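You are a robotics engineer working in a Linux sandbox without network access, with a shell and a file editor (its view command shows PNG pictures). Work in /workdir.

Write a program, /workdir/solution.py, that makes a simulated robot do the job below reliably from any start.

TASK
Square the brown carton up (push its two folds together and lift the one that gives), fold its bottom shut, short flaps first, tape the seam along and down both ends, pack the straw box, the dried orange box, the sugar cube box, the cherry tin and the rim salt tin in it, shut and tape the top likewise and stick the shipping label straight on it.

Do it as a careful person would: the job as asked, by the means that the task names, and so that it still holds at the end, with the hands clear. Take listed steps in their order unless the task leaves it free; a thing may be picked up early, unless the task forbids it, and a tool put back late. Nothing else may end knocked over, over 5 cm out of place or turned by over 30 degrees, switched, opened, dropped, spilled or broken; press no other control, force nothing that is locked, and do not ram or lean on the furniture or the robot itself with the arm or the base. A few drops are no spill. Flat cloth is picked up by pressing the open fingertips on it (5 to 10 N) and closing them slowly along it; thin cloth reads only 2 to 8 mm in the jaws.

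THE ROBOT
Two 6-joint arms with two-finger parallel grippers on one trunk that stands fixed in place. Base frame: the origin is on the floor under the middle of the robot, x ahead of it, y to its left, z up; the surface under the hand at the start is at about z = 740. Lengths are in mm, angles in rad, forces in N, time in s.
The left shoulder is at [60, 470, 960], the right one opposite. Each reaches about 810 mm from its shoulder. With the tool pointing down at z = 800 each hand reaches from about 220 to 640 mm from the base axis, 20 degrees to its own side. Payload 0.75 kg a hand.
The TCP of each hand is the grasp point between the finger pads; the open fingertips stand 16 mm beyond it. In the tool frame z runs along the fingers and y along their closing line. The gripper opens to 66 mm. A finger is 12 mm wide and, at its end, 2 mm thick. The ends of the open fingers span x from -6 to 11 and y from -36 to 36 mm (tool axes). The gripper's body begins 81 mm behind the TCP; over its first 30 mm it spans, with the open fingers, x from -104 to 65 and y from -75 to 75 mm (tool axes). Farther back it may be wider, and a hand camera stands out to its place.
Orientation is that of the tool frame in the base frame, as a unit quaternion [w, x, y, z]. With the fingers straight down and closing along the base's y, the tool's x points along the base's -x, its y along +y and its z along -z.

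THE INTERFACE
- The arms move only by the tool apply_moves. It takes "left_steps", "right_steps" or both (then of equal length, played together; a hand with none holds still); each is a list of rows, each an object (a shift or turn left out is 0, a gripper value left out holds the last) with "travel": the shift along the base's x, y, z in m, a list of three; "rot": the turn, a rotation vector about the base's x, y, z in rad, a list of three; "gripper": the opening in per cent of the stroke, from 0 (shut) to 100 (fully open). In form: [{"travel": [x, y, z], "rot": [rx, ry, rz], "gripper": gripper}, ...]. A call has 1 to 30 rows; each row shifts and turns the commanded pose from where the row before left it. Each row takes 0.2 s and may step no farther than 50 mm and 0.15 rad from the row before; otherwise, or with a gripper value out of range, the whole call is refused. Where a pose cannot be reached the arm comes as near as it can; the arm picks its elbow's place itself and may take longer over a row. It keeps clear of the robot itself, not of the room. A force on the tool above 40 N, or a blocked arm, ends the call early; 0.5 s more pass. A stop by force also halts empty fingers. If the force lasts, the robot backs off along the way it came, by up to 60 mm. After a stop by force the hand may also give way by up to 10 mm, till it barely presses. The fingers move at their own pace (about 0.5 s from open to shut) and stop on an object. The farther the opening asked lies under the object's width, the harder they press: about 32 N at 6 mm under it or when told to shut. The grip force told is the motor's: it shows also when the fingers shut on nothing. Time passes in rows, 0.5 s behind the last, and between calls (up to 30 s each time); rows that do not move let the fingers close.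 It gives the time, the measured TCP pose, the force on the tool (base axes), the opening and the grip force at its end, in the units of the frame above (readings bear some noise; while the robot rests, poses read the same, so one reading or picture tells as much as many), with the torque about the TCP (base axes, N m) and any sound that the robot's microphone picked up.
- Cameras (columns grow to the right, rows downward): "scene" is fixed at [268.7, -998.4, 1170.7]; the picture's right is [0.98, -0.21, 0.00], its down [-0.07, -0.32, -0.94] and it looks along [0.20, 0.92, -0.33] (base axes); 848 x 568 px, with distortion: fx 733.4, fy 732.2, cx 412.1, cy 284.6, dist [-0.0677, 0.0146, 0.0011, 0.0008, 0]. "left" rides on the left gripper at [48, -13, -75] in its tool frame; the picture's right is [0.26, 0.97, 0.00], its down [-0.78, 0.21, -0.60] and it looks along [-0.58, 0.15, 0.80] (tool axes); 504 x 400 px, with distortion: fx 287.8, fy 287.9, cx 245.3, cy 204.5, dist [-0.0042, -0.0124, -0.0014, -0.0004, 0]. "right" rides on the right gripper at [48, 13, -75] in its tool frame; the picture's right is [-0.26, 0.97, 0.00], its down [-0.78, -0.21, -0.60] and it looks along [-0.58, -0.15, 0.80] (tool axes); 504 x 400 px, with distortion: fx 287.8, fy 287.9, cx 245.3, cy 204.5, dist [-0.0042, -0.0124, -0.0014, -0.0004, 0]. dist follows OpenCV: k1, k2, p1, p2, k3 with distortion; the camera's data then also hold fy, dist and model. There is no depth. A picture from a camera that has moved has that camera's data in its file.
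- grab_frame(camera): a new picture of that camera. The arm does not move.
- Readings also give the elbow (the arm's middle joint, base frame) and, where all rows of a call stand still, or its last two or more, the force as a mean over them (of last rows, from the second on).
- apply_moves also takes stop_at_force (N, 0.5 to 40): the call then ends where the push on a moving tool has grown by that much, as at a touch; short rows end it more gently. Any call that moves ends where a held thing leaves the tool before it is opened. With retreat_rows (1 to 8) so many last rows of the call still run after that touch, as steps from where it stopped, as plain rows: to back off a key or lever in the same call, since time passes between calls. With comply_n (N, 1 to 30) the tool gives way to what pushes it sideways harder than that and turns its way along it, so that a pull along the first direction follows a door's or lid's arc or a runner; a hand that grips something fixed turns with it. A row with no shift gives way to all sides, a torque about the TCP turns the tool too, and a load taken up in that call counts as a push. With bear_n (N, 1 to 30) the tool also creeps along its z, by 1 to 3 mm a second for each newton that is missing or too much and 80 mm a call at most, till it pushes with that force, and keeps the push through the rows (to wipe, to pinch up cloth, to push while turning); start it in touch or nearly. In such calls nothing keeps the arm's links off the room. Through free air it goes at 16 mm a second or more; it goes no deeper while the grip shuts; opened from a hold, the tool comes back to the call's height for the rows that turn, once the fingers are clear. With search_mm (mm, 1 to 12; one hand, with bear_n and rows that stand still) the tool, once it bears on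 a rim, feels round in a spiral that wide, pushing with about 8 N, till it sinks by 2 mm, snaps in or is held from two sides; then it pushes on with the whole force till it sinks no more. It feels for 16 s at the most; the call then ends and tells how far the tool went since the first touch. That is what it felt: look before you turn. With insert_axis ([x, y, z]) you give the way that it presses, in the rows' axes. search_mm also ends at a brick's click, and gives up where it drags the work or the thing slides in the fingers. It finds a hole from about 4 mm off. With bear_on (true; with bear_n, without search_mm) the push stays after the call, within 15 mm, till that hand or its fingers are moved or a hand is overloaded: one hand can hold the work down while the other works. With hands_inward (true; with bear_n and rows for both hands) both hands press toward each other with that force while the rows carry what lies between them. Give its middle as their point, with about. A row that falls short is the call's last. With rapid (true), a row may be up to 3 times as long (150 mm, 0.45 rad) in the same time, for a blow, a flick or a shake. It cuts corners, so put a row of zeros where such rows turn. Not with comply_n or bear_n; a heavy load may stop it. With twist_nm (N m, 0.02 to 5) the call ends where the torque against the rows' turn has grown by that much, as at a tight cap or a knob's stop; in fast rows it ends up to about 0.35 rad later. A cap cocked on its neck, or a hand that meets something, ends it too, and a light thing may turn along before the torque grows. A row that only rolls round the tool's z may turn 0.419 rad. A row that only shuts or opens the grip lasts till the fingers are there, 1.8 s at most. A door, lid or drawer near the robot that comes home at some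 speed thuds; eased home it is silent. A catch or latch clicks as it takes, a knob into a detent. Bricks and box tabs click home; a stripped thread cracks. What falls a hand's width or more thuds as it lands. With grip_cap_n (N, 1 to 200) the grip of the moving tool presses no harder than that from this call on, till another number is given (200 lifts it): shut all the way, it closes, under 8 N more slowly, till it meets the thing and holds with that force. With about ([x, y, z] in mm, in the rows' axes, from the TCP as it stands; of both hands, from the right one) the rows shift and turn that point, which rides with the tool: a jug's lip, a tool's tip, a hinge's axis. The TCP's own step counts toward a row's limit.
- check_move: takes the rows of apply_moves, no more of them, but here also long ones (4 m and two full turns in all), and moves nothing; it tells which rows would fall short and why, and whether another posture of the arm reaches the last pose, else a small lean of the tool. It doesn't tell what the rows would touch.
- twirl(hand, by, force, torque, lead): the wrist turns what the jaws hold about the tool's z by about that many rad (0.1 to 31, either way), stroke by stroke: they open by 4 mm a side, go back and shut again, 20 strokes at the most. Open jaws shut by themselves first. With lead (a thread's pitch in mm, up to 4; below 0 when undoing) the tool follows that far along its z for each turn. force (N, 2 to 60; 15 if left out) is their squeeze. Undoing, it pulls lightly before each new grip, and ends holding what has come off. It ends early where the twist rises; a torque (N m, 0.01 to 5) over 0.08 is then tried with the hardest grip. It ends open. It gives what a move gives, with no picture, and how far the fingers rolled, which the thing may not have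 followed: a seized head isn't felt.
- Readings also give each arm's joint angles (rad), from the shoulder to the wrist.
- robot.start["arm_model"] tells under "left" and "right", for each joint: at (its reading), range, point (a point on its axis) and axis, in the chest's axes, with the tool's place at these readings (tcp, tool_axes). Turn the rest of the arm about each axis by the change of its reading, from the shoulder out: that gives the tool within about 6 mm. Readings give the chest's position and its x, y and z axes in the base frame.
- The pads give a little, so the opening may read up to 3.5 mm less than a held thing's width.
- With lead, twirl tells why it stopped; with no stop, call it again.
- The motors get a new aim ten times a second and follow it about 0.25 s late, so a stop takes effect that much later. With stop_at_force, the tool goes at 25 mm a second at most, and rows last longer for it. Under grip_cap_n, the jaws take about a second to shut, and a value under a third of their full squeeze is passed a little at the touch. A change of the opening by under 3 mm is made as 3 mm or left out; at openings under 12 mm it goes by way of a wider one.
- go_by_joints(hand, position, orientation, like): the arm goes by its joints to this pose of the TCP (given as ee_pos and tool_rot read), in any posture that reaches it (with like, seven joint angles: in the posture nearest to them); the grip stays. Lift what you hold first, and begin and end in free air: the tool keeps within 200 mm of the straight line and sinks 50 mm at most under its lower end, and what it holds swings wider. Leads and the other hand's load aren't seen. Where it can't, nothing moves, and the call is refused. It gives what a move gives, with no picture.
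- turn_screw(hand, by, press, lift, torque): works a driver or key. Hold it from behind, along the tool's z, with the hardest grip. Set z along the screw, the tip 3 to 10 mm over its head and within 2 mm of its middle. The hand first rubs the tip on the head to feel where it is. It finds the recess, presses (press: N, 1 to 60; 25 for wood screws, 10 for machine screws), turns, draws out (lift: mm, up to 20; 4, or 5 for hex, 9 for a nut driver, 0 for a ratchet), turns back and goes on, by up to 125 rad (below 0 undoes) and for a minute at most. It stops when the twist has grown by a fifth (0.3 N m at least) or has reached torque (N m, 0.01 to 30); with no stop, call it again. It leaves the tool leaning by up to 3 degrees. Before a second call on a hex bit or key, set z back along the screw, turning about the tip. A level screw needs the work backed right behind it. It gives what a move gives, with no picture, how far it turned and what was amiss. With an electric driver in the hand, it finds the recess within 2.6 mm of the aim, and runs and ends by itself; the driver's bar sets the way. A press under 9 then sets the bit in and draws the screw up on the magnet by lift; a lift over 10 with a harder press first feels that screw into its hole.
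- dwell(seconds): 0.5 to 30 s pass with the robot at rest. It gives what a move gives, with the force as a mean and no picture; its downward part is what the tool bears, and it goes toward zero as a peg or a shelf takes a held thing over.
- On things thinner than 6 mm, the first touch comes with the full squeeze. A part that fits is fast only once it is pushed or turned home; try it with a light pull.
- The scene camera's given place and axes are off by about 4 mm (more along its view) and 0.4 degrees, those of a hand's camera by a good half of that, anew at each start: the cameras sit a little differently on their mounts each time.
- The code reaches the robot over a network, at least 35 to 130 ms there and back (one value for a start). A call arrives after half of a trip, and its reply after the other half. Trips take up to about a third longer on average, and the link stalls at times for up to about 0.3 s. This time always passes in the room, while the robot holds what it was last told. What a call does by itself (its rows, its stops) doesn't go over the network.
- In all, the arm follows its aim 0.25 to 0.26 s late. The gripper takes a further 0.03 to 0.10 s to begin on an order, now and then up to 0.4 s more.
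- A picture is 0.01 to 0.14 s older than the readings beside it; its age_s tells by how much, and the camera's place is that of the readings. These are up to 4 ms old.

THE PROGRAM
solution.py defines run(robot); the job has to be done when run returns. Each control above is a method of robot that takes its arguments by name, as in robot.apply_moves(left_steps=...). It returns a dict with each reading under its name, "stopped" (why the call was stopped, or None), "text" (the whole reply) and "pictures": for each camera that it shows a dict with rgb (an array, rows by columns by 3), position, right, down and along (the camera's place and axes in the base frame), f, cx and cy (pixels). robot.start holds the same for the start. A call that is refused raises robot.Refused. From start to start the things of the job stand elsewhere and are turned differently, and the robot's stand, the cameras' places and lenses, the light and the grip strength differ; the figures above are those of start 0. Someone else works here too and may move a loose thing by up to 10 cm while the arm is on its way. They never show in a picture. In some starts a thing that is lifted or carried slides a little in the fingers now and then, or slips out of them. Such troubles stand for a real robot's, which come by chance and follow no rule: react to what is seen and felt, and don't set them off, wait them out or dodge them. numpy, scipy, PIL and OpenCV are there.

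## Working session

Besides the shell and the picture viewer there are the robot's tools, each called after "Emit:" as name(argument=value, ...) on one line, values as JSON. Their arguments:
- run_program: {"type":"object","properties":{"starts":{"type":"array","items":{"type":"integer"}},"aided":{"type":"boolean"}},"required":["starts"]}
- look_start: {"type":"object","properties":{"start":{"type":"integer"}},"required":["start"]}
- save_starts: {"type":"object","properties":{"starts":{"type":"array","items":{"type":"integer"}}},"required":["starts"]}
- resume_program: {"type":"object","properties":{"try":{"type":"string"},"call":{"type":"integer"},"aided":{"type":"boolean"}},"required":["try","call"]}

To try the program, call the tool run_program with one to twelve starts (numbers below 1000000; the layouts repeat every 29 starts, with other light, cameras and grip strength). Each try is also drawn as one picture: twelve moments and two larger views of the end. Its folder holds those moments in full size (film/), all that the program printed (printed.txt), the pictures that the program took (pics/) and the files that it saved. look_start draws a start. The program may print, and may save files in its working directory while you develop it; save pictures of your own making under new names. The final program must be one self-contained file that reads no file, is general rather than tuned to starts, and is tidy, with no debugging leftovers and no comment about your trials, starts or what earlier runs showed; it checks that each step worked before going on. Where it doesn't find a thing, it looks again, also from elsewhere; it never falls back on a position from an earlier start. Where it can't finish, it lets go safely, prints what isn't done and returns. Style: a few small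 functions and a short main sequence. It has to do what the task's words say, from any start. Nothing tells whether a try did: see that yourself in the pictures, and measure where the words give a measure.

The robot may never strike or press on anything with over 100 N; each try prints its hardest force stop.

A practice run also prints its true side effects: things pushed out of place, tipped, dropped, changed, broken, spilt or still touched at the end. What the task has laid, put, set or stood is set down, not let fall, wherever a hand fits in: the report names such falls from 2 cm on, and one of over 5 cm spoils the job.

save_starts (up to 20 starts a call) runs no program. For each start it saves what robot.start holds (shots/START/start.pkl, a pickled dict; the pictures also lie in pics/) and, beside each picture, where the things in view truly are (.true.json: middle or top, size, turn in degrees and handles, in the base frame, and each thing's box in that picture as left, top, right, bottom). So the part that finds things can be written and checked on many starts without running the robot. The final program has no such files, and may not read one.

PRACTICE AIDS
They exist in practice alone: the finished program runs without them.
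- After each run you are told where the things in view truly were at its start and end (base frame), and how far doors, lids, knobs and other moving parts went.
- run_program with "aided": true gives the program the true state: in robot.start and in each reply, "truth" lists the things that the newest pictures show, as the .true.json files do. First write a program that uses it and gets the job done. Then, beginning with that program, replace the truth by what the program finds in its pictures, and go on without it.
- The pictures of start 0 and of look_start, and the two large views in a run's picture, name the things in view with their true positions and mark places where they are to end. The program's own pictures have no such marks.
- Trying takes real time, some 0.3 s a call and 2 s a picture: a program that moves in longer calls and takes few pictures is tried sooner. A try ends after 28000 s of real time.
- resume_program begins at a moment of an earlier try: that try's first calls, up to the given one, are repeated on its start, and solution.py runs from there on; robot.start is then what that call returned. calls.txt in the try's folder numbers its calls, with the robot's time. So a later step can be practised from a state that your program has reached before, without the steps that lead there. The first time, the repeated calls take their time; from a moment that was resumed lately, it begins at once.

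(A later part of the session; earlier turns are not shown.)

```bash
cd /workdir; cat job.py
```

```text
from steps import *
from contextlib import suppress
from itertools import product


# ---------------------------------------------------------------- sharing out the table

class Bench:
    """The things on the table, and the places where the carton has its short flaps folded, is taped and is packed."""

    def __init__(self, rig):
        self.flat, views = persist(3, lambda attempt: survey(rig), lambda: park(rig, *rig.arms))
        self.items, self.gun, self.label = all_items(), tape_gun(), shipping_label()
        views += [look_at(rig, arm, *at) for arm, at in ((rig.left, (450, 380)), (rig.right, (500, -430)))]
        for thing in (*self.items, self.gun, self.label):
            if not thing.find(views[-2:]):
                thing.find(views)
            seek(rig, thing); rig.item(thing, 'seen')
        self.gun_home = self.gun.pose
        self.plan(rig)

    def plan(self, rig):
        corners = [apply(self.flat, block(0 * Z, (274, 410, 0)))] + [apply(item.pose, item.parts[0]) for item in self.items]
        self.sure = cv2.convexHull(np.vstack(corners)[:, :2].astype(np.float32))
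        self.packed, self.carton = [], None
        x = np.clip(410, self.flat[0, 3] - 60, self.flat[0, 3] + 40)

        def off_gun(place):
            return min(20, clearance(footprint(place), self.gun.solids()))

        self.short = max(((x, y, 3) for y in (-30, -10, 10)), key=off_gun)
        self.taping = max(((x - back, y, 60) for y in (-70, -55, -45, -35) for back in (0, 20, 35)), key=off_gun)
        places = [(x + more, 470 - np.sqrt(565 ** 2 - (x + more - 60) ** 2), heading)
                  for more in (0, -20, 20, 40) for heading in (85, 75, 100)]
        self.packing = min(places, key=lambda place: sum(self.hinders(rig.left, item, item.pose, place) for item in self.items))

    def solids(self, item, *more):
        """The table, and all else that a hand has to keep clear of while it takes this item."""
        others = [thing for thing in (*self.items, self.gun) if thing is not item and thing not in self.packed]
        return [(pose((500, 0, TABLE - 56)), (900, 2000, 100)), *more, *(solid for thing in others for solid in thing.solids())]

    def hinders(self, arm, item, at, packing):
        """True if an item there is in the carton's way, or cannot be packed from there."""
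        stops = [standing(*place, 0) for place in (self.short, self.taping, packing, self.short)]
        passage = [upright_solid(between(a, b, t)) for a, b in zip(stops, stops[1:]) for t in (0, 0.33, 0.67)]
        passage += [(self.flat @ pose(Y * 230), (50, 50, 100))] * (self.carton is None)
        return (clearance(item.rim(at), passage) < 8
                or best_grip(arm, item, at, packing_grips(item), self.solids(item, upright_solid(stops[2])))[0] < 0.08)


def footprint(place):
    return apply(standing(*place, 30), lattice((-124, -89, 0), (124, 89, 0), 15))


def packing_grips(item):
    return [pose(axes=turn(Z, yaw)) @ item_grip(item, item.slot[2]) for yaw in yaws(item)]


def any_grips(item):
    """Grips from the plainest to the farthest reaching. A box that is taken askew turns square in the fingers."""
    end, askew = item.size[0] / 2 - 18, 0.9 * (STROKE - item.size[1]) + 10
    extras = [(0, 0)] + [(along, yaw) for yaw in (0, askew, -askew) for along in (end, -end)] * (not item.round)
    return [pose(X * along, turn(Z, yaw + more)) @ item_grip(item, pitch, tilt) for tilt in (0, 18, -18) for along, more in extras
            for pitch in (0, 20, -20, 35, -35, 50, -50) for yaw in yaws(item)]


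def best_grip(arm, item, at, grips, solids):
    """The first grip that leaves ample room, or else the roomiest, and that room: below 0 there is none."""
    best = -2, None
    for grip in grips:
        way = lifting(arm, at @ grip)
        room = ease(arm, way)
        if room > best[0]:
            best = max(best, (min(room, clearance(swept(arm, item, way), solids) / 40), grip), key=lambda option: option[0])
        if best[0] > 0.18:
            break
    return best


def free_spot(arm, bench, item, grip, obstacle):
    """Where the table is sure to be, the item is no longer in the way, and the hand can set it down."""
    solids = bench.solids(item, (obstacle[0], np.add(obstacle[1], (20, 20, 0))))
    spots = sorted(((x, y) for x in range(240, 660, 20) for y in range(100, 600, 20)
                    if cv2.pointPolygonTest(bench.sure, (x, y), True) > item.size[1] / 4),
                   key=lambda spot: np.hypot(spot[0] - bench.flat[0, 3], spot[1] - 300))
    for margin in (25, 12):
        for at in (on_table(*spot, heading) for spot in spots for heading in range(0, 360, 30)):
            if (clearance(item.rim(at), solids[1:]) > margin and best_grip(arm, item, at, [grip], solids)[0] > 0.1
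                    and not bench.hinders(arm, item, at, bench.packing)):
                return at
    raise Failed(f"there is no room for the {item.name}")


# ---------------------------------------------------------------- moving the items

def withdraw(rig, *arms):
    """Let go, lift the hands straight off and park them."""
    for arm in arms:
        rig.resync(arm)
        with suppress(Failed):
            rig.grip(arm, min(STROKE, rig.width(arm) + 14), grip_cap_n=200)
            rig.go(arm, *(higher(arm, arm.goal, max(0, 1010 - arm.goal[2, 3]) * share) for share in (0.3, 1)))
    park(rig, *arms)


def pick_up(rig, arm, item, choose):
    """Take the item with the grip that choose() finds for the place where it lies. Returns that grip."""
    for _ in range(4):
        grip, expected = choose(), item.pose
        way = lifting(arm, item.pose @ grip)
        above(rig, {arm: way[-1]}, 0, {arm: STROKE})
        rig.go(arm, easiest(arm, [[way[0] @ pose(X * by)] for by in (30, 15, 0)], 0.05)[0], speed=180)
        found = item.find([rig.look(arm)], item.tumbled); rig.item(item, 'seen')
        if found and np.all(np.less(gap(expected, item.pose), (12, 0.2))):
            break
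        rig.go(arm, way[-1], speed=180)
        seek(rig, item, not found)
        if np.all(np.less(gap(expected, item.pose), (6, 0.1))):
            above(rig, {arm: way[-1]}, 0, {arm: STROKE})
            break
    else:
        raise Failed(f"the {item.name} is not seen clearly")
    way = lifting(arm, item.pose @ grip)
    rig.go(arm, way[0], way[1], grip=STROKE if grip[1, 1] ** 2 < 0.95 and not item.round else opening(item))
    rig.settle(arm)
    rig.go(arm, way[2], speed=60)
    rig.settle(arm, within=2.5)
    rig.grip(arm, 0, grip_cap_n=12); rig.item(item, 'gripped', arm, grip)
    if not holds(rig, arm, item):
        raise Failed(f"the fingers missed the {item.name}")
    rig.go(arm, shifted(way[2], Z * 10), speed=50)
    rig.go(arm, *way[3:], grip_cap_n=200); rig.item(item, 'lifted', arm, grip)
    return grip


def holds(rig, arm, item):
    return abs(rig.width(arm) - item.size[1] - 2) < 9


def set_down(rig, arm, item, way):
    """Follow the way to its end, or till the item meets the ground a little sooner, let go there and come back."""
    above(rig, {arm: way[0]}, 0)
    rig.go(arm, way[1])
    rig.settle(arm, within=2)
    rig.go(arm, *way[2:-1], speed=90)
    rig.settle(arm); rig.item(item, 'over', arm)
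    with suppress(Failed):
        rig.go(arm, way[-1], speed=50); rig.item(item, 'down', arm)
    rig.grip(arm, rig.width(arm) + 14)
    rig.go(arm, *way[-2::-1]); rig.item(item, 'left', arm)


def carry(rig, arm, item, choose, way_for):
    """Pick the item up and set it down by the way that suits its grip. If that fails, it goes back where it was."""
    grip = pick_up(rig, arm, item, choose)
    try:
        set_down(rig, arm, item, way_for(grip))
    except Failed:
        if holds(rig, arm, item):
            rig.go(arm, higher(arm, arm.goal, max(0, 990 - arm.goal[2, 3])))
            set_down(rig, arm, item, lowering(arm, item.pose @ grip))
        raise


def lowering(arm, tool):
    way = lifting(arm, shifted(tool, Z))
    return [way[-1], *way[:3]]


def move_item(rig, bench, arm, item, obstacle, spot):
    def choose():
        room, grip = best_grip(arm, item, item.pose, any_grips(item), bench.solids(item, obstacle))
        if room < 0.02:
            raise Failed(f"the {item.name} is out of reach")
        return grip

    def way_for(grip):
        targets.append(spot(grip))
        return lowering(arm, targets[0] @ grip)

    targets = []
    carry(rig, arm, item, choose, way_for)
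    item.pose, item.floor = targets[0], targets[0][2, 3] - TABLE
    seek(rig, item)


def recover_item(rig, item):
    withdraw(rig, *rig.arms)
    seek(rig, item, True); rig.item(item, 'seen'); print(item.size)


def clear_away(rig, bench, item, obstacle):
    """Move an item that hinders. What the left hand cannot reach, the right one passes it by way of the flat carton."""
    left, right = rig.arms
    if best_grip(left, item, item.pose, any_grips(item), bench.solids(item, obstacle))[0] < 0.08:
        middle = [on_table(bench.flat[0, 3], 0, heading, 11) for heading in range(0, 360, 30)]
        move_item(rig, bench, right, item, obstacle, lambda grip: max(middle, key=lambda at: min(
            ease(right, lifting(right, at @ grip)), best_grip(left, item, at, any_grips(item), [])[0])))
        park(rig, right)
    move_item(rig, bench, left, item, obstacle, lambda grip: free_spot(left, bench, item, grip, obstacle))


def pack(rig, bench, item):
    arm, walls = rig.left, upright_solid(bench.carton)

    def choose():
        for _ in range(3):
            room, grip = best_grip(arm, item, item.pose, packing_grips(item), bench.solids(item, walls))
            if room > 0.03:
                return grip
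            clear_away(rig, bench, item, walls)
        raise Failed(f"the {item.name} cannot be taken from where it lies")

    carry(rig, arm, item, choose, lambda grip: stowing(arm, bench.carton, item))


# ---------------------------------------------------------------- the job

def retry(rig, step, tries=3):
    return persist(tries, step, lambda: withdraw(rig, *rig.arms))


def make_room(rig, bench):
    def clear(item):
        if bench.hinders(rig.left, item, item.pose, bench.packing):
            clear_away(rig, bench, item, (bench.flat, (274, 410, 20)))

    for item in bench.items:
        persist(4, lambda attempt: clear(item), lambda: recover_item(rig, item))
    park(rig, *rig.arms); rig.mark('cleared')


def erect(rig, bench):
    def find(*squares):
        bench.carton, square, _ = locate(rig, bench.carton, squares=squares); rig.where(bench.carton, square)
        return square

    def square(attempt):
        angle = find(2, 40, 65, 92)
        for _ in range(3):
            if angle < 80:
                bench.carton = open_further(rig, bench.carton, angle if angle > 12 else 2, min(16 + 2 * attempt, 22), bench.gun)
                angle = find(42, 65, 2) if angle < 20 else find(92, 65, 40)
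        if angle < 80:
            raise Failed("the carton did not stay square")

    def stand(attempt):
        if attempt:
            find(92)
        if clearance(hand_at(at_ends(bench.carton, 22)[1], STROKE), bench.label.solids()) < 25:
            nudge(rig, bench.carton, 70)
            bench.carton = bench.carton @ pose(X * 70)
            find(92)
        goal = standing(*bench.short, ON_FLAPS)
        stand_up(rig, bench.carton, goal)
        bench.carton = locate(rig, goal)[0]; rig.where(bench.carton)

    bench.carton = bench.flat @ pose(Y * (LENGTH + WIDTH) / 2) @ lying(2)
    retry(rig, square, 6); rig.mark('square')
    retry(rig, stand); rig.mark('stood')


def bring(rig, bench, place, upper):
    """Find the standing carton and slide it to this place. Returns the state of its upper flaps."""
    goal = standing(*place, bench.carton[2, 3] - TABLE)
    for _ in range(4):
        bench.carton, square, upper = locate(rig, bench.carton, upper); rig.where(bench.carton, square, upper)
        if np.all(np.less(gap(bench.carton, goal), (15, 0.1))) or any(upper[::2]):
            return upper
        swivel(rig, bench.carton, goal)
        bench.carton = goal
    raise Failed("the carton could not be slid into place")


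def tape(rig, bench):
    """Tape the seam that the left hand holds shut. The gun goes back to its place whatever comes of it."""
    right, gun = rig.right, bench.gun
    lifted = persist(3, lambda attempt: take_gun(rig, gun), lambda: withdraw(rig, right))
    distance, angle = gap(gun.pose, bench.gun_home)
    gun.pose = bench.gun_home = between(gun.pose, bench.gun_home, 1 / max(1, distance / 30, angle / 0.3))
    try:
        rig.go(right, *turning_round(right, lifted)); rig.gun('hanging')
        grip = gun_in_hand(rig); print('in hand', rig.dbg); rig.mark('gun')
        tape_seam(rig, bench.carton, grip)
    finally:
        if has_gun(rig):
            persist(2, lambda attempt: put_gun_back(rig, gun.pose), lambda: rig.resync(right))


def close_end(rig, bench):
    def short_flaps(attempt):
        bring(rig, bench, bench.short, OPEN)
        fold_short_flaps(rig, bench.carton); rig.mark('short')
        if not all(bring(rig, bench, bench.taping, SHORT_SHUT)[1::2]):
            raise Failed("a short flap did not stay folded")

    def seam(attempt):
        flaps = bring(rig, bench, bench.taping, FLAP_STATES[-2]) if attempt else SHORT_SHUT
        fold_long_flaps(rig, bench.carton, flaps); rig.mark('long')
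        check_shut([rig.right])
        tape(rig, bench)
        lift(rig, rig.left, 100)
        check_shut(rig.arms)

    def check_shut(arms):
        bench.carton, square, flaps = locate(rig, bench.carton, SHUT, arms); rig.where(bench.carton, square, flaps)
        if flaps != SHUT:
            raise Failed("a long flap did not stay shut")

    retry(rig, short_flaps); rig.mark('swivelled')
    retry(rig, seam); rig.mark('taped')


def turn_upright(rig, bench):
    def turn_over(attempt):
        if attempt:
            bench.carton = locate(rig, bench.carton, SHUT)[0]
        goal = standing(*bench.packing, ON_BOTTOM)
        flip(rig, bench.carton, goal); rig.mark('flipped')
        bench.carton = locate(rig, goal)[0]

    retry(rig, turn_over)
    retry(rig, lambda attempt: bring(rig, bench, bench.packing, OPEN))
    park(rig, rig.right); rig.mark('upright')


def fill(rig, bench):
    def stow(item, attempt):
        if attempt:
            bring(rig, bench, bench.packing, OPEN)
            park(rig, rig.right)
            if shows_inside(rig, bench.carton, item):
                return
            seek(rig, item, True); rig.item(item, 'seen'); print(item.size)
        pack(rig, bench, item)
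        if not shows_inside(rig, bench.carton, item):
            raise Failed(f"the {item.name} is not in the carton")

    for item in bench.items:
        retry(rig, lambda attempt: stow(item, attempt), 5)
        bench.packed.append(item)
    rig.mark('filled')


def stick_label(rig, bench):
    left, right = rig.arms
    closed = bench.carton, (LENGTH + 2 * BOARD, WIDTH + 2 * BOARD, 2 * ON_BOTTOM)

    def merit(askew, pitch, along):
        spot = label_spot(bench.carton, along)
        taking, leaving = peeling(right, bench.label.pose, askew, pitch), laying(right, spot, label_grip(askew, STEEP))
        hand = np.vstack([hand_at(tool, 28) for tool in taking])
        return min(0.22, ease(right, taking), ease(right, leaving), ease(left, [dabbing(spot, -44)]),
                   clearance(apply(leaving[-4], HAND_BODY), [closed]) / 50,
                   clearance(hand, bench.gun.solids()) / 90, (clearance(hand, [PLATFORM]) - 18) / 50)

    def take(attempt):
        seek(rig, bench.label); rig.item(bench.label, 'seen')
        choices = product((-15, -30, -8, -22, 0, -45), (20, 30), (25, 10, 45))
        askew, pitch, along = max((choice for choice in choices if choice[:2] not in tried), key=lambda choice: merit(*choice)); print('askew', askew, pitch, along, merit(askew, pitch, along))
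        tried.append((askew, pitch))
        peel_label(rig, peeling(right, bench.label.pose, askew, pitch))
        grip = label_grip(askew, STEEP)
        above(rig, {right: laying(right, label_spot(bench.carton, along), grip)[0]}, 0); rig.lab('hover')
        return along, inverse(label_at(rig, right.tool @ inverse(grip), PINCH, DROOP)) @ right.tool

    tried = []
    park(rig, left)
    along, grip = retry(rig, take)
    lay_label(rig, label_spot(bench.carton, along), grip)
    spot = label_spot(locate(rig, bench.carton, SHUT)[0], along)
    shift, askew = gap(label_at(rig, spot, 0 * Z, 0), spot); print('label off by', shift, np.degrees(askew)); rig.lab('end'); rig.angles()
    if askew > 0.14:
        raise Failed("the shipping label lies askew")


JOB = [("clearing the carton's way", make_room),
       ("squaring the carton up", erect),
       ("shutting and taping the bottom", close_end),
       ("turning the carton upright", turn_upright),
       ("packing the five things", fill),
       ("shutting and taping the top", close_end),
       ("sticking the label on", stick_label)]


def run(robot):
    rig, to_do = Rig(robot), list(JOB)
    try:
        bench = Bench(rig); rig.mem['bench'] = bench; rig.mark('bench')
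        while to_do:
            to_do[0][1](rig, bench)
            to_do.pop(0)
        print("The carton is packed, taped and labelled.")
    except Failed as trouble:
        print(f"Stopped, as {trouble}. Not done: {'; '.join(name for name, _ in to_do)}."); rig.snap()
    with suppress(Failed):
        withdraw(rig, *rig.arms)
```

```bash
cd /workdir; cat dev.py gun.py whole.py tp.py tr.sh; cat t15.py; cat fake.py
```

```text
import pickle,sys,os
from core import *
np.set_printoptions(suppress=True,linewidth=200,precision=2)
class DevRig(Rig):
    n=0; verbose=True
    def __init__(s,robot):
        s.truth={}; s.mem={}; s.states={}; super().__init__(robot)
    def take(s,r):
        s.seen=[]
        for t in r.get('truth') or []: s.truth[t['name']]=t; s.seen.append(t['name'])
        return super().take(r)
    def call(s,control,**k):
        r=super().call(control,**k); s.n+=1
        if control=='apply_moves':
            with open('load.pkl','ab') as f: pickle.dump([(a.name,a.q,a.true_joints(a.read),a.slack,s.force(a),np.array(r[a.name+'_wrist_torque'])) for a in s.arms],f)
        extra=[l for l in r['text'].split('\n') if not l.startswith(('stops so far','left_','right_','time_s','chest','left joints','right joints','pictures','truth'))]
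        if extra and control!='grab_frame': print(f'  #{s.n} >>',extra)
        return r
    def show(s,tag='',*arms):
        for a in arms or s.arms:
            t,g=a.tool,a.goal
            print(f"#{s.n} {tag} {a.name[0]} p{np.round(t[:3,3]).astype(int)} e{np.round(t[:3,3]-g[:3,3],1)} er{np.round(np.degrees(rotvec(t[:3,:3]@g[:3,:3].T)),1)} F{np.round(s.force(a)).astype(int)} w{s.width(a)} q{np.round(a.read,1)}")
    def snap(s,cam='scene',tag=''):
        cam=getattr(cam,'name',cam)
        r=s.call('grab_frame',camera=cam); p=r['pictures'][cam]; name=f'p_{s.n:03d}{tag}_{cam}'
        cv2.imwrite(name+'.png',p['rgb'][:,:,::-1])
        pickle.dump(dict(pic=p,truth=r.get('truth'),r={k:v for k,v in s.reply.items() if k not in('pictures','truth')},arms=s.arms,tones=s.tones),open(name+'.pkl','wb'))
        return p
    def look(s,arm=None,tag=''):
        name=arm.name if arm else 'scene'
        view=View(s.snap(name,tag),arm); s.tones.setdefault(name,view.balance(s.tones.get(name))); return view
    def angles(s,tag=''):
        import io,contextlib
        b=io.StringIO()
        with contextlib.redirect_stdout(b): s._angles('')
        l=b.getvalue().split(' ',1)[1].strip(); print(f'#{s.n} {tag}',l if l!=getattr(s,'_last','') else '='); s._last=l
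    def _angles(s,tag=''):
        t=s.truth; c=t.get('brown carton',{}); i=t.get('brown carton inside',{})
        short=lambda k:''.join(w[0] if w not in('back','bottom') else {'back':'k','bottom':'B'}[w] for w in k.split()[2:]).replace('tf','T').replace('Bf','B')
        print(f'#{s.n} {tag}','front' ,c.get('centre') if 'brown carton' in s.seen else None,c.get('yaw'),c.get('tilt'),'in',i.get('top'),i.get('yaw'),' '.join(f"{short(k)}={t[k]['now']:.{1 if 'wall' in k else 0}f}" for k in sorted(s.seen) if 'now' in t[k] and 'carton' in k and abs(t[k]['now'])>.9 and 'back wall' not in k))
    def item(s,it,tag,arm=None,grip=None):
        t=s.truth.get({'tape gun':'red tape gun'}.get(it.name,it.name),{}); fresh='' if t.get('name') in s.seen else 'STALE'
        out=f"#{s.n} {it.name[:6]} {tag} true {t.get('centre')} {t.get('yaw')} tilt {t.get('tilt')} {fresh}"
        if tag=='seen': out+=f" est {np.round(it.dbg[1],1)} score {it.dbg[0]:.2f} m {it.dbg[2]:.2f}"
        if arm: out+=f" w {s.width(arm)} e {np.round(arm.tool[:3,3]-arm.goal[:3,3],1)} F {np.round(s.force(arm))}"
        if grip is not None: out+=f" held {np.round(apply(arm.tool@inverse(grip),Z*it.size[2]/2),1)}"
        print(out)
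    def lab(s,tag):
        t=s.truth['shipping label']; print(f'#{s.n} label {tag}',t['centre'],t['yaw'],'tilt',t['tilt'],t['foot_top_z'],{k:v for k,v in t.items() if k not in('name','centre','size','yaw','tilt','foot_top_z','box')} if tag=='dabbed' else '','' if 'shipping label' in s.seen else 'STALE','e',np.round(s.right.tool[:3,3]-s.right.goal[:3,3]),'F',np.round(s.force(s.right)),np.round(s.force(s.left)))
    def where(s,C,square=0,flaps=()):
        print(f'#{s.n} located',np.round(C[:3,3],1),round(bearing(C[:3,0])-90,1),'sq',round(square,1),np.round(flaps),'m',round(s.dbg[1],2),end=' | '); s.angles()
    def mark(s,name):
        while name in s.states: name+='2'
        d={k:v for k,v in s.__dict__.items() if k not in('robot','reply','states')}
        s.states[name]=pickle.dumps(d); pickle.dump(s.states,open('marks.pkl','wb')); print(f'== mark {name} at call {s.n}')
    @classmethod
    def resume(cls,robot,run,name):
        s=cls.__new__(cls); s.states=pickle.load(open(f'/workdir/runs/{run}/marks.pkl','rb'))
        s.__dict__.update(pickle.loads(s.states[name])); s.robot=robot; s.heard=''
        s.states={k:s.states[k] for k in list(s.states)[:list(s.states).index(name)+1]}
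        for a in s.arms: a.adrift=getattr(a,'adrift',False); a.load=getattr(a,'load',np.zeros(3))
        s.take(robot.start); pickle.dump(s.states,open('marks.pkl','wb')); return s
DOWN=turn(Y,180)
def cal0(rig):
    rig.left.offset=np.radians([0.53,-0.1,0.1,-0.14,-2.0,0.3]); rig.left.mount=vec(3.8,1.4,-3.6,*np.radians([.19,-.43,0]))
    rig.right.offset=np.radians([1.48,0.0,-0.02,-3.08,-1.0,1.97]); rig.right.mount=vec(-1.9,-.2,2.5,*np.radians([-.25,-.15,0]))
    for a in rig.arms: rig.resync(a)
def viewpose(arm,eye,at,down):
    return pose(eye,axes_from(np.array(at,float)-eye,y=np.array(down,float)))@inverse(arm.camera)
def load(f):
    d=pickle.load(open(f,'rb')); cam=f.split('_')[-1][:-4]
    arm={'left':d['arms'][0],'right':d['arms'][1]}.get(cam); v=View(d['pic'],arm); v.d=d; v.balance(d.get('tones',{}).get(cam)); return v
def ortho(v,frame,ur,vr,s=3,grid=20,gamma=.55):
    """picture of the xy plane of frame; x to the right, y up"""
    u=np.arange(ur[0],ur[1],1/s); w=np.arange(vr[1],vr[0],-1/s); U,V=np.meshgrid(u,w)
    uv=v.project(apply(frame,np.stack([U,V,0*U],-1))).astype(np.float32)
    im=cv2.remap(v.rgb[:,:,::-1],uv[...,0],uv[...,1],cv2.INTER_CUBIC); im=np.clip(255*(im/255.)**gamma,0,255).astype(np.uint8); o=im.copy()
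    for a in range(int(np.ceil(ur[0]/grid))*grid,ur[1],grid):
        c=int((a-ur[0])*s); cv2.line(o,(c,0),(c,9999),(0,255,0),1); cv2.putText(im,str(a),(c+2,12),0,.4,(0,255,255),1)
    for a in range(int(np.ceil(vr[0]/grid))*grid,vr[1],grid):
        c=int((vr[1]-a)*s); cv2.line(o,(0,c),(9999,c),(0,255,0),1); cv2.putText(im,str(a),(2,c-2),0,.4,(0,255,255),1)
    return cv2.addWeighted(im,.75,o,.25,0)

def overlay(v,parts,colours=None,size=200,pad=14,reach=3):
    marks,at,n=outline(v,parts,spacing=4)
    if len(at)<5: return None
    c=(at.min(0)+at.max(0))/2; r=np.ptp(at,axis=0).max()/2+pad; s=size/2/r
    M=np.array([[s,0,size/2-s*c[0]],[0,s,size/2-s*c[1]]]); im=cv2.warpAffine(v.rgb[:,:,::-1],M,(size,size),flags=cv2.INTER_CUBIC)
    im=np.clip(255*(im/255.)**.7,0,255).astype(np.uint8); P=lambda p:tuple(np.round(M@np.r_[p,1]).astype(int).tolist())
    if colours:
        f,e=find_steps(*colours(v),at,n,reach)
        for p in e[f]: cv2.circle(im,P(p),1,(255,0,0),-1)
    for p in at: cv2.circle(im,P(p),0,(0,255,0),-1)
    return im
def sheet(ims,cols,name='/workdir/v/m.png'):
    ims=[i for i in ims if i is not None]; ims+=[ims[0]*0]*(-len(ims)%cols)
    cv2.imwrite(name,np.vstack([np.hstack(ims[k:k+cols]) for k in range(0,len(ims),cols)]))
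from dev import *
from steps import *
ROLLER=vec(142,-50,0)
def gun_at(roller,s,psi):
    u=-Z*cos(psi)-s*sin(psi); w=np.cross(Z,s)
    return pose(roller,axes_from(w,x=u))@pose(-ROLLER)
def gs(g,tag=''):
    t=g.truth['red tape gun']; R=g.right
    print(g.n,tag,'gun',t['centre'],t['yaw'],t['tilt'],'in hand',np.round(apply(inverse(R.tool),np.array([t['centre'],t['handles'][0]])+(4,-2,0))).tolist() if 'red tape gun' in g.seen else None,{k:g.truth[k] for k in g.seen if 'tape' in k and 'gun' not in k})
def held(g):
    T=g.truth['red tape gun']; p=apply(inverse(g.right.tool),np.array([T['centre'],T['handles'][0]])+(4,-2,0)); d=p[0]-p[1]
    beta=np.degrees(np.arctan2(d[2],d[0])); w=unit(np.cross(d,-Y)); u=turn(w,-np.degrees(np.arctan2(17,93.5)))@unit(d)
    return inverse(pose(p[0],np.column_stack([u,np.cross(w,u),w]))),beta
def dense(key,step=25):
    out=[key[0]]
    for a,b in zip(key,key[1:]):
        a,b=np.array(a,float),np.array(b,float); n=int(np.ceil(max(np.linalg.norm((b-a)[:2]),abs(b-a)[2]*3.3)/step))
        out+=[a+(b-a)*(i+1)/n for i in range(n)]
    return out
class Tp:
    def __init__(t,g,c,h):
        t.g,t.c,t.s=g,vec(*c),level(h+90); t.known=set(g.truth); t.H,_=held(g)
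    def P(t,a,z,psi,x=0): return gun_at(t.c+t.s*a+Z*z+np.cross(Z,t.s)*x,t.s,psi)@t.H
    def rip(t): return 'heard: rip' in t.g.reply['text']
    def rep(t,tag,ang=True):
        g=t.g; R=g.right; h,b=held(g); r=apply(R.tool@inverse(h),ROLLER)-t.c; F=g.force(R); u=(R.tool@inverse(h))[:3,0]
        print(f'#{g.n} {tag} beta {b:.0f} roller along {r@t.s:.0f} across {r@np.cross(Z,t.s):.0f} z {r[2]:.0f} psi {np.degrees(np.arctan2(-u@t.s,-u[2])):.0f} F {F@t.s:.0f} {F[2]:.0f}',{k:g.truth[k] for k in g.seen if k not in t.known} or '',end=' ')
        g.angles() if ang else print()
def _gun(g,tag=''):
    T=g.truth['red tape gun']; H,b=held(g); R=g.right
    print(f'#{g.n} {tag} gun',T['centre'],T['yaw'],T['tilt'],T['foot_top_z'][0],'grip at',np.round(H[:3,3],1),f'beta {b:.1f} w {g.width(R)} F',g.reply['right_gripper_force'],'e',np.round(R.tool[:3,3]-R.goal[:3,3]),np.round(R.read[3:],2),'' if 'red tape gun' in g.seen else 'STALE')
DevRig.gun=_gun
def true_gun(g):
    T=g.truth['red tape gun']; return pose(np.array(T['centre'])+(4,-2,0),turn(Z,T['yaw']))
def _tp(g,C,stage):
    R=g.right; h,b=held(g); G=inverse(C)@R.tool@inverse(h); r=apply(G,ROLLER); u=G[:3,0]; F=g.force(R)@C[:3,:3]
    e=(R.tool[:3,3]-R.goal[:3,3])@C[:3,:3]
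    print(f'#{g.n} to {np.round(stage).astype(int)} beta {b:.0f} roller {r[0]:.0f} {ON_BOTTOM-r[2]:.0f} across {r[1]:.0f} psi {np.degrees(np.arctan2(-u[0],-u[2])):.0f} F {F[0]:.0f} {F[2]:.0f} e {np.round(e)}',end=' '); g.angles()
DevRig.tp=_tp
def logged(f):
    import contextlib,traceback
    def run(robot):
        with open('log.txt','w',buffering=1) as o, contextlib.redirect_stdout(o):
            try: f(robot); print('DONE')
            except Failed as e: print('FAILED',e); cv2.imwrite('p_999_scene.png',robot.grab_frame(camera='scene')['pictures']['scene']['rgb'][:,:,::-1])
            except Exception: print('FAILED',traceback.format_exc()[-900:])
        L=open('log.txt').read().split('\n'); print('\n'.join(l[:110] for l in L if l.startswith(('Trying','FAILED','Stopped','The carton','label off'))), [l[8:] for l in L if l.startswith('== mark')][-1:])
    return run
import sys; sys.path.insert(0,'/workdir')
from gun import *
import job
job.Rig=DevRig
run=logged(job.run)
import re,sys,glob
for f in sorted(glob.glob(f'runs/{sys.argv[1]}_start*/log.txt')):
    row=''; heard=''
    for l in open(f):
        if 'heard:' in l: heard=''.join(w.strip()[0] for w in re.search(r"heard: ([^']*)'",l)[1].split(','))
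        if 'in hand' in l: row=f.split('/')[1][-2:]+' '; heard=''
        m=re.match(r'#\d+ to \[\s*(\S+)\s+(\S+)\s+(\S+)\] beta (\S+) roller (\S+) (\S+) across (\S+) psi (\S+) F (\S+) (\S+)',l)
        if m:
            a,d=int(m[1]),int(m[2])
            if (a,d) in((-136,55),(-136,8),(137,16),(136,16),(136,68),(110,-12)) or len(sys.argv)>2: row+=f'|{m[5]},{m[6]} F{m[9]},{m[10]} '+(f'x{m[7]} ' if a==110 else '')
            row+=heard.upper()+(' ' if heard else ''); heard=''
        if l.startswith('rips'): print(row+heard.upper(),l.split()[1]); row=''
        if l.startswith(('Trying','Stopped')) and row: print(row,l[:60].strip()); row=''
#!/bin/bash
# tr.sh run_start [before] [max lines] [width]
grep -B${2:-5} "^Trying\|^Stopped" runs/$1/log.txt | grep -v "^Trying\|^--" | sed 's/the commanded pose is now the measured one//; s/(the readings are from after the stop)//; s/approached as far as the arm can//; s/front \[/[/; s/\.0\([],]\)/\1/g' | cut -c1-${4:-200} | head -${3:-40}
from fake import *
import job,see
from job import *
def stub(g):
    def find(s,views,t=0): s.dbg=0,0,0; s.pose=on_table(*s.pose[:2,3],bearing(s.pose[:3,0]),s.floor); return True
    Thing.find=find
    Fake.look=lambda s,arm=None:None
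    def item(s,it,tag,arm=None,grip=None):
        s.tag=it.name[:3]+'-'+tag
        if tag=='seen': s.O.pop(it.name,0); s.cur=it
        
    Fake.item=item; Fake.where=Fake.tp=lambda *a:0; Fake.lab=lambda s,t:setattr(s,'tag','lab-'+t); Fake.heard=property(lambda s:'rip'*9,lambda s,v:0); Fake.dbg=0
    Fake.gun=lambda s,t:(setattr(s,'tag','gun-'+t),s.skip.update(('roll','handle','nose')) if t!='let go' else s.skip.clear())
    def mark(s,n): s.tag='after-'+n
    Fake.mark=mark
    Fake.width=lambda s,arm:22 if not hasattr(s,'cur') or s.cur.name=='tape gun' else s.cur.size[1]
    def loc(rig,guess,upper=(0,0,0,0),arms=None,squares=(90,)):
        arms=arms or rig.arms; t=rig.tag; rig.tag='locate'
        for back,aside in((60,230),(130,120))[:3-len(arms)]:
            rig.swing({arm: aim_camera(arm, guess[:3, 3], [(-back - more, (aside + more) * arm.side, 330) for more in (0, 50, 100)]) for arm in arms})
        rig.tag='after-locate-'+t
        return guess,squares[0],upper
    import see
    def lat(rig,e,p,d):
        rig.swing({rig.left: aim_camera(rig.left, e[:3, 3], [(-130,110,230) + vec(-0.6, 1, 0) * more for more in (0, 40, 80)])}); return e
    def ins(rig,carton,item):
        target = apply(carton, (item.slot[0], 0, 0)); back = unit((rig.left.shoulder - target) * (1, 1, 0))
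        rig.swing({rig.left: aim_camera(rig.left, target, [back * by + Z * 330 for by in range(40, 200, 30)])}); return True
    job.label_at=lat; job.shows_inside=ins; job.persist=lambda n,step,rec:step(0)
    job.locate=loc; job.gun_in_hand=lambda rig:pose((-52,-16,-4),turn(Y,-47)@turn(X,180))
def whole(g):
    stub(g); b=Bench.__new__(Bench); b.items,b.gun,b.label,b.flat=things_of(g.i); b.plan(g); b.gun_home=b.gun.pose
    make_room(g,b); erect(g,b); close_end(g,b); turn_upright(g,b)
    fill(g,b); close_end(g,b); g.O['box']=(b.carton,(247,177,105)); g.skip.add('label'); stick_label(g,b)
def one(i):
    import io,contextlib
    with contextlib.redirect_stdout(io.StringIO()): return check(whole,[i],6,True)
if __name__=='__main__':
    import multiprocessing as mp; B={}
    for b in mp.Pool(2).map(one,[int(a) for a in sys.argv[1:]] or range(29),1):
        for k,v in b.items(): B.setdefault(k,[]).extend(v)
    for k,v in B.items():
        if 'carton' not in k and 'handle/take' not in k and 'arms/fold_long' not in k: print('  ',k,' '.join(v[:12]),f'(+{len(v)-12})' if len(v)>12 else '')
"""offline reach + collision check"""
from lay import *
from scipy.spatial.distance import cdist
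import functools
def boxpts(lo,hi,n=(3,3,2)): return np.stack(np.meshgrid(*[np.linspace(a,b,k) for a,b,k in zip(lo,hi,n)],indexing='ij'),-1).reshape(-1,3)
@functools.cache
def handpts(w):
    P=[boxpts((-22,-75,-105),(22,75,-78),(2,7,2)),boxpts((45,-30,-97),(65,30,-75),(2,3,2)),boxpts((-103,-22,-135),(-60,22,-98),(3,3,3)),boxpts((-30,-30,-200),(30,30,-105),(2,2,4))]
    for s in(1,-1):
        for z,xs,t in((16,(-1.2,8.6),2),(-6,(-7,12.9),11.7),(-28,(-17,20),17),(-50,(-27,27),20),(-78,(-27,27),20)):
            P.append([(x,s*(w/2+y),z) for x in xs for y in(0,t)])
    return np.vstack(P)
def sd(P,M,size):
    q=np.abs(apply(inverse(M),P))-np.array(size)/2
    return np.linalg.norm(np.maximum(q,0),axis=-1)+np.minimum(q.max(-1),0)
def obstacles(i):
    t=truth(i); F=on_table(*flat(t)); O={}
    for k,v in t.items():
        if 'carton' in k or 'label' in k or 'gun' in k: continue
        O[k]=(pose(v['centre'],turn(Z,v['yaw'])),v['size'])
    l=t['shipping label']; M=pose(l['centre'],turn(Z,l['yaw']+90))
    O['label']=(M,(114,76,2)); O['feeder']=(M@pose((26,0,-38)),(106,100,74))
    G=F@pose((39,-313,29),turn(Z,5))
    if os.path.exists('/workdir/guns.pkl'):
        g=pickle.load(open('/workdir/guns.pkl','rb')).get(i)
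        if g is not None: G=pose(g['centre'],turn(Z,g['yaw']))
    O['roll']=(G@pose((36.5,9.5,-2)),(100,100,54)); O['handle']=(G@pose((-88,-17,0)),(130,20,36)); O['nose']=(G@pose((115,-35,0)),(80,56,58))
    O['platform']=(pose((32,0,683)),(300,1600,300)); O['table']=(pose((600,0,690)),(700,2000,100))
    O['leaflet']=(F@pose((215+45,-50,120),turn(Y,22)),(4,330,260))
    return O,F,G
class Fake(Rig):
    def __init__(s,i):
        s.i=i; s.O,s.F,s.G=obstacles(i); s.left,s.right=s.arms=Arm('left',1),Arm('right',-1); s.mem={}; s.tag=''; s.near={}; s.skip=set(); s.worst={}; s.held={}
        for a in s.arms: a.q=a.read=parked(a); a.w=66
    def resync(s,a): pass
    def angles(s,tag=''): s.tag=tag or s.tag
    def show(s,*a): pass
    def force(s,a): return np.array([0,0,100.*(apply(a.goal,(-1.2,0,16))[2]<(852 if 'box' in s.O else 740))])
    def snap(s,*a,**k): pass
    def mark(s,*a): pass
    def call(s,*a,**k): pass
    def settle(s,*a,**k): pass
    def jump(s,arm,q): arm.q=arm.read=q
    def width(s,arm): return arm.w
    def body(s,arm):
        T,pts,_=arm.chain(arm.q); sh,el,wr=pts[0],pts[2],pts[3]
        H=apply(T,handpts(arm.w)); A=np.vstack([np.linspace(wr,el,7),np.linspace(el,sh,6)[1:4]])
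        if arm in s.held: H=np.vstack([H,apply(T,s.held[arm])])
        return np.vstack([H,A]),np.r_[np.zeros(len(H)),np.full(len(A),38)]
    def note(s,k,d):
        k=k+'/'+s.fn
        if d<s.near.get(k,(1e9,))[0]: s.near[k]=(d,s.tag)
    def play(s,tracks,grips=None,loads=None,**o):
        for a,w in (grips or {}).items(): a.w=w
        f=sys._getframe(1)
        while f.f_code.co_name in('move','go','swing','grip','bear','both','above','press','lift','roll','dab','<genexpr>'): f=f.f_back
        s.fn=f.f_code.co_name; O=[(k,inverse(M),np.array(z)/2) for k,(M,z) in s.O.items() if k not in s.skip]
        Rm=np.array([o[1][:3,:3].T for o in O]); Tm=np.array([o[1][:3,3] for o in O])[:,None]; Hm=np.array([o[2] for o in O])[:,None]; B={}
        for i in range(max(map(len,tracks.values()))):
            for a,tr in tracks.items():
                q=tr[min(i,len(tr)-1)]; s.note(a.name[0]+'-jointstep',15-np.abs(q-a.q).max()*30); a.q=a.read=q
                P,r=B[a]=s.body(a); D=np.abs(P@Rm+Tm)-Hm; E=np.maximum(D,0); D=(np.sqrt((E*E).sum(-1))+np.minimum(D.max(-1),0)-r).min(1)
                for (k,_,_),d in zip(O,D):
                    if d<20: s.note(a.name[0]+'-'+k,d+(10 if k=='table' else 0))
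                s.note(a.name[0]+'-reach',605-np.linalg.norm(a.chain(q)[1][3]-a.shoulder))
                s.note(a.name[0]+'-range',np.degrees(min((q-LOW).min(),(HIGH-q).min())))
            (P,r),(Q,u)=[B[a] if a in B else B.setdefault(a,s.body(a)) for a in s.arms]
            if P[:,1].min()-Q[:,1].max()<100: s.note('arms',(cdist(P,Q)-r[:,None]-u).min()-8)
        return True
def check(fn,layouts=range(29),lim=8,quiet=False):
    B={}
    for i in layouts:
        g=Fake(i)
        try: fn(g)
        except Failed as e: B.setdefault(f'FAIL@{g.tag}:{str(e)[:14]}',[]).append(str(i))
        for k,(d,t) in g.near.items():
            if d<lim: B.setdefault(f'{k}@{t}',[]).append(f'{i}:{d:.0f}')
    if not quiet:
        for k,v in B.items(): print('  ',k,' '.join(v[:12]),f'(+{len(v)-12})' if len(v)>12 else '')
    return B

from see import *
def things_of(i):
    t=truth(i); items=all_items(); gun=tape_gun(); lab=shipping_label()
    for it in items: it.pose=on_table(*t[it.name]['centre'][:2],t[it.name]['yaw'])
    g=pickle.load(open('/workdir/guns.pkl','rb'))[i]; gun.pose=on_table(*g['centre'][:2],g['yaw'])
    l=t['shipping label']; lab.pose=on_table(*l['centre'][:2],l['yaw']+90)
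    return items,gun,lab,on_table(*flat(t))
```

```bash
cd /workdir; python3 tp.py 094; ls runs | tail -14; for s in 46; do ./tr.sh 094_start$s 8 70 190; done
```

```text
29 |-134,57 F-8,-3 |-135,57 F-11,-3 |-137,8 F-6,-11 R R R |102,-11 F-7,-1 x-0 RRRR |139,16 F0,-0 R |138,27 F8,-2 R |138,75 F7,2 R S 10
29 |-134,59 F-9,-7 |-134,59 F-10,-5 R |-133,13 F-5,-11 SR R R |98,-11 F-7,0 x-1 RRRR |140,15 F2,-0 |138,26 F11,-2 R |138,74 F8,1 RSR S  11
31 |-145,57 F-7,-1 |-140,58 F-9,-3 |-140,11 F-6,-11 R R R |92,-12 F-9,-2 x-3 RRRR |131,8 F6,3 R |131,8 F16,3 |113,12 F18,16 S 8
31 |-140,57 F-9,-2 |-139,57 F-11,-4 |-141,10 F-5,-11 R R R |94,-11 F-8,-3 x-3 RRRR |133,10 F5,4 R |132,10 F13,3 |112,13 F14,15 S 8
31 |-141,56 F-8,-5 |-138,55 F-11,-5 R |-140,10 F-5,-11 SR R R |96,-11 F-8,-0 x-4 RRRRR |134,13 F2,0 |134,21 F11,-1 R |134,74 F8,1 RSR S  12
34 |-143,57 F-8,-3 |-141,55 F-8,-6 |-141,8 F-6,-11 R R R |95,-11 F-7,-2 x3 RRRR |134,18 F1,-1 |130,28 F11,-1 R |130,75 F7,2 R S 9
35 |-139,63 F-7,-2 |-141,62 F-9,-4 |-141,14 F-6,-10 R R R |98,-11 F-8,-2 x5 RRRR |134,9 F5,5 R |134,9 F18,5 |119,11 F17,16 S 8
35 |-137,65 F-7,-7 |-138,65 F-10,-7 R |-137,17 F-5,-10 SR R R |96,-10 F-7,1 x5 RRRRR |134,15 F2,0 R |136,26 F7,-1 R |136,76 F10,1 RSR S  13
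38 |-144,59 F-8,2 |-138,58 F-14,2 |-141,9 F-1,-12 R R R |94,-12 F-8,-4 x8 RRRR |134,10 F15,5 R |132,8 F12,0 |112,11 F13,16 S 8
38 |-145,58 F-8,-1 |-119,59 F-7,-0 |-120,13 F-1,-11 |-144,61 F-8,-1 |-110,60 F-7,-2 |-108,14 F-1,-10 |-146,58 F-8,-1 |-99,58 F-6,-2 |-99,10 F-3,-7  Stopped, as the tape did not catch. Not done: shutting and t
41 |-139,63 F-7,-0 |-141,62 F-8,-5 |-140,14 F-6,-11 R R R |93,-12 F-9,-2 x0 RRRR |131,8 F8,5 R |132,9 F16,4 |109,12 F16,15 S 8
41 |-141,59 F-8,-5 |-140,58 F-11,-6 R |-140,11 F-5,-11 SR R R |98,-12 F-7,-1 x4 RRRRR |136,14 F2,-0 |135,22 F9,-2 R |134,73 F8,1 RSR S  12
45 |-137,61 F-8,-2 |-137,60 F-11,-3 |-137,15 F-6,-11 R R R |100,-11 F-9,-3 x4 RRRR |137,14 F2,0 |136,23 F10,-1 R |136,72 F8,1 R S 9
48 |-142,62 F-7,-2 |-143,62 F-11,-5 |-143,16 F-5,-10 R R R |87,-11 F-8,-3 x-6 RRRR |130,8 F8,5 R |122,9 F18,5 |105,12 F16,16 S 8
48 |-145,60 F-7,-5 |-141,60 F-10,-6 |-141,13 F-4,-12 R SR R |91,-10 F-7,0 x-4 RRRR |131,9 F4,2 R |132,22 F8,-2 R |132,79 F4,-0 SR S  10
51 |-144,57 F-7,-2 |-144,57 F-9,-3 |-145,8 F-5,-10 R R R |93,-11 F-7,-1 x1 RRRR |129,10 F3,1 |128,10 F13,2 R |109,12 F14,14 S 8
52 |-148,59 F-6,-1 |-146,59 F-11,-0 |-146,14 F-4,-12 |-146,60 F-6,-0 |-150,59 F-10,-4 |-147,11 F-5,-11 R R R |85,-12 F-10,-4 x7 RRRR |127,10 F10,5 R |124,8 F21,6 |107,12 F18,17 S 8
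52 |-145,59 F-7,-4 |-145,59 F-10,-4 |-146,12 F-4,-11 |-148,59 F-7,-4 |-146,60 F-10,-6 |-145,12 F-5,-11 R R R |86,-12 F-10,-2 x4 RRRR |127,14 F3,-1 |128,27 F9,-2 SR |127,80 F7,1 RSR S  10
56 |-139,60 F-7,-1 |-140,59 F-8,-4 |-139,13 F-5,-12 |-144,61 F-8,-2 |-142,60 F-12,-2 |-139,12 F-4,-11 R R R |88,-12 F-9,-4 x-5 RRRR |133,20 F3,1 R |134,35 F9,-2 R |132,83 F6,1 S 9
092_start9
093_start5
094_start29
094_start31
094_start34
094_start35
094_start38
094_start41
094_start45
094_start46
094_start48
094_start51
094_start52
094_start56
== mark cleared at call 124
#127 located [419.1  27.1 745.7] -17.7 sq 1.4 [] m 0.86 | #127  [448, 111, 742] -108.0 0 in [405, 125, 828] -108.0 lw=2.0 rw=2.0
#139 down -4.5 [449, 116, 742] -108.0 0 in [407, 130, 829] -108.0 lw=2.0 rw=2.0
#142 25 [460, 123, 758] -109.0 7 in [421, 148, 843] -109.0 lw=2.0 rw=2.0
#143 35 [463, 131, 768] -109.0 12 in [425, 163, 852] -109.0 lw=2.0 rw=2.0
#143  l p[512 249 757] e[10.4 13.1  0.3] er[ 0.7 -1.1  0.9] F[13 12 -8] w0.0 q[0.3 0.8 1.4 0.4 0.9 1.3]
#143  r p[ 406 -135  856] e[ 1.7 -3.4 -1.6] er[-0.9 -0.3  1.3] F[ -6 -17  -3] w65.9 q[ 0.7  0.3  1.9  0.1  0.4 -1.5]
apart 18.41764478469658
#154 located [425.6  30.7 745.6] -19.1 sq 1.4 [] m 0.88 | #154  [456, 114, 742] -109.0 0 in [414, 129, 828] -109.0 lw=2.0 rw=2.0
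#163 down 0.5999999999999996 [457, 118, 742] -109.0 0 in [415, 132, 829] -109.0 lw=2.0 rw=2.0
#166 25 [464, 126, 757] -109.0 7 in [424, 151, 843] -109.0 lw=2.1 rw=2.1
#167 35 [467, 134, 765] -108.0 11 in [429, 164, 850] -108.0 lw=2.1 rw=2.1
#167  l p[517 253 757] e[ 3.9 15.4 -4.8] er[ 1.2 -0.2  0.5] F[13 16 -9] w0.0 q[0.3 0.8 1.4 0.4 1.  1.3]
#167  r p[ 411 -135  854] e[ 4.4 -7.8 -3.7] er[-1.7 -0.1  1.1] F[ -6 -21  -3] w65.9 q[ 0.7  0.4  1.9  0.1  0.4 -1.4]
apart 21.852653486124844
#227  r p[ 355 -133  968] e[-1.5  2.7  0.3] er[0.2 0.  0.5] F[ -6 -12  -9] w65.9 q[ 0.7  0.1  2.4  2.8  0.9 -0.6]
  #228 >> ['heard: thud']
#228 turned [365, 45, 742] -137.0 0 in [334, 78, 828] -137.0 lw=81.6 rw=81.6
#229 turned [365, 45, 742] -137.0 0 in [334, 78, 828] -137.0 lw=81.6
#230 down [367, 44, 742] -138.0 0 in [337, 77, 829] -138.0 lw=76.4
#230  l p[446 100 892] e[ -8.6 -11.8   4.2] er[-0.5  0.2 -1.4] F[-4  2  3] w0.0 q[ 0.4  0.7  1.8  1.6  1.1 -2.4]
#230  r p[ 459 -155  887] e[-6.2 13.3  5.2] er[ 0.6 -0.6  1.3] F[-6 -3  4] w65.9 q[0.3 0.8 1.6 1.5 1.4 1.5]
#232 free [368, 44, 742] -138.0 0 in [338, 78, 829] -138.0 lw=76.3
#250 located [349.9  28.1 826.3] -47.7 sq 76.7 [] m 0.79 | #250  [368, 44, 742] -138.0 0 in [339, 78, 828] -138.0 lw=76.4 rw=76.4
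#252 above [368, 44, 742] -138.0 0 in [339, 78, 828] -138.0 lw=76.4 rB=2 rw=76.4
  #253 >> ["right hand out of reach, : row 6 (row 6: the arm would meet the robot's body; short by 10.0 mm and 0.0 rad)"]
#263 located [351.5  27.3 826.3] -47.6 sq 76.6 [] m 0.65 | #263  [369, 44, 742] -138.0 0 in [339, 78, 828] -138.0 lw=76.4 rB=2 rw=76.4
#265 above =
  #266 >> ["right hand out of reach, : row 6 (row 6: the arm would meet the robot's body; short by 10.0 mm and 0.0 rad)"]
Stopped, as a move was cut short (out of reach). Not done: squaring the carton up; shutting and taping the bottom; turning the carton upright; packing the five things; shutting and taping th
```

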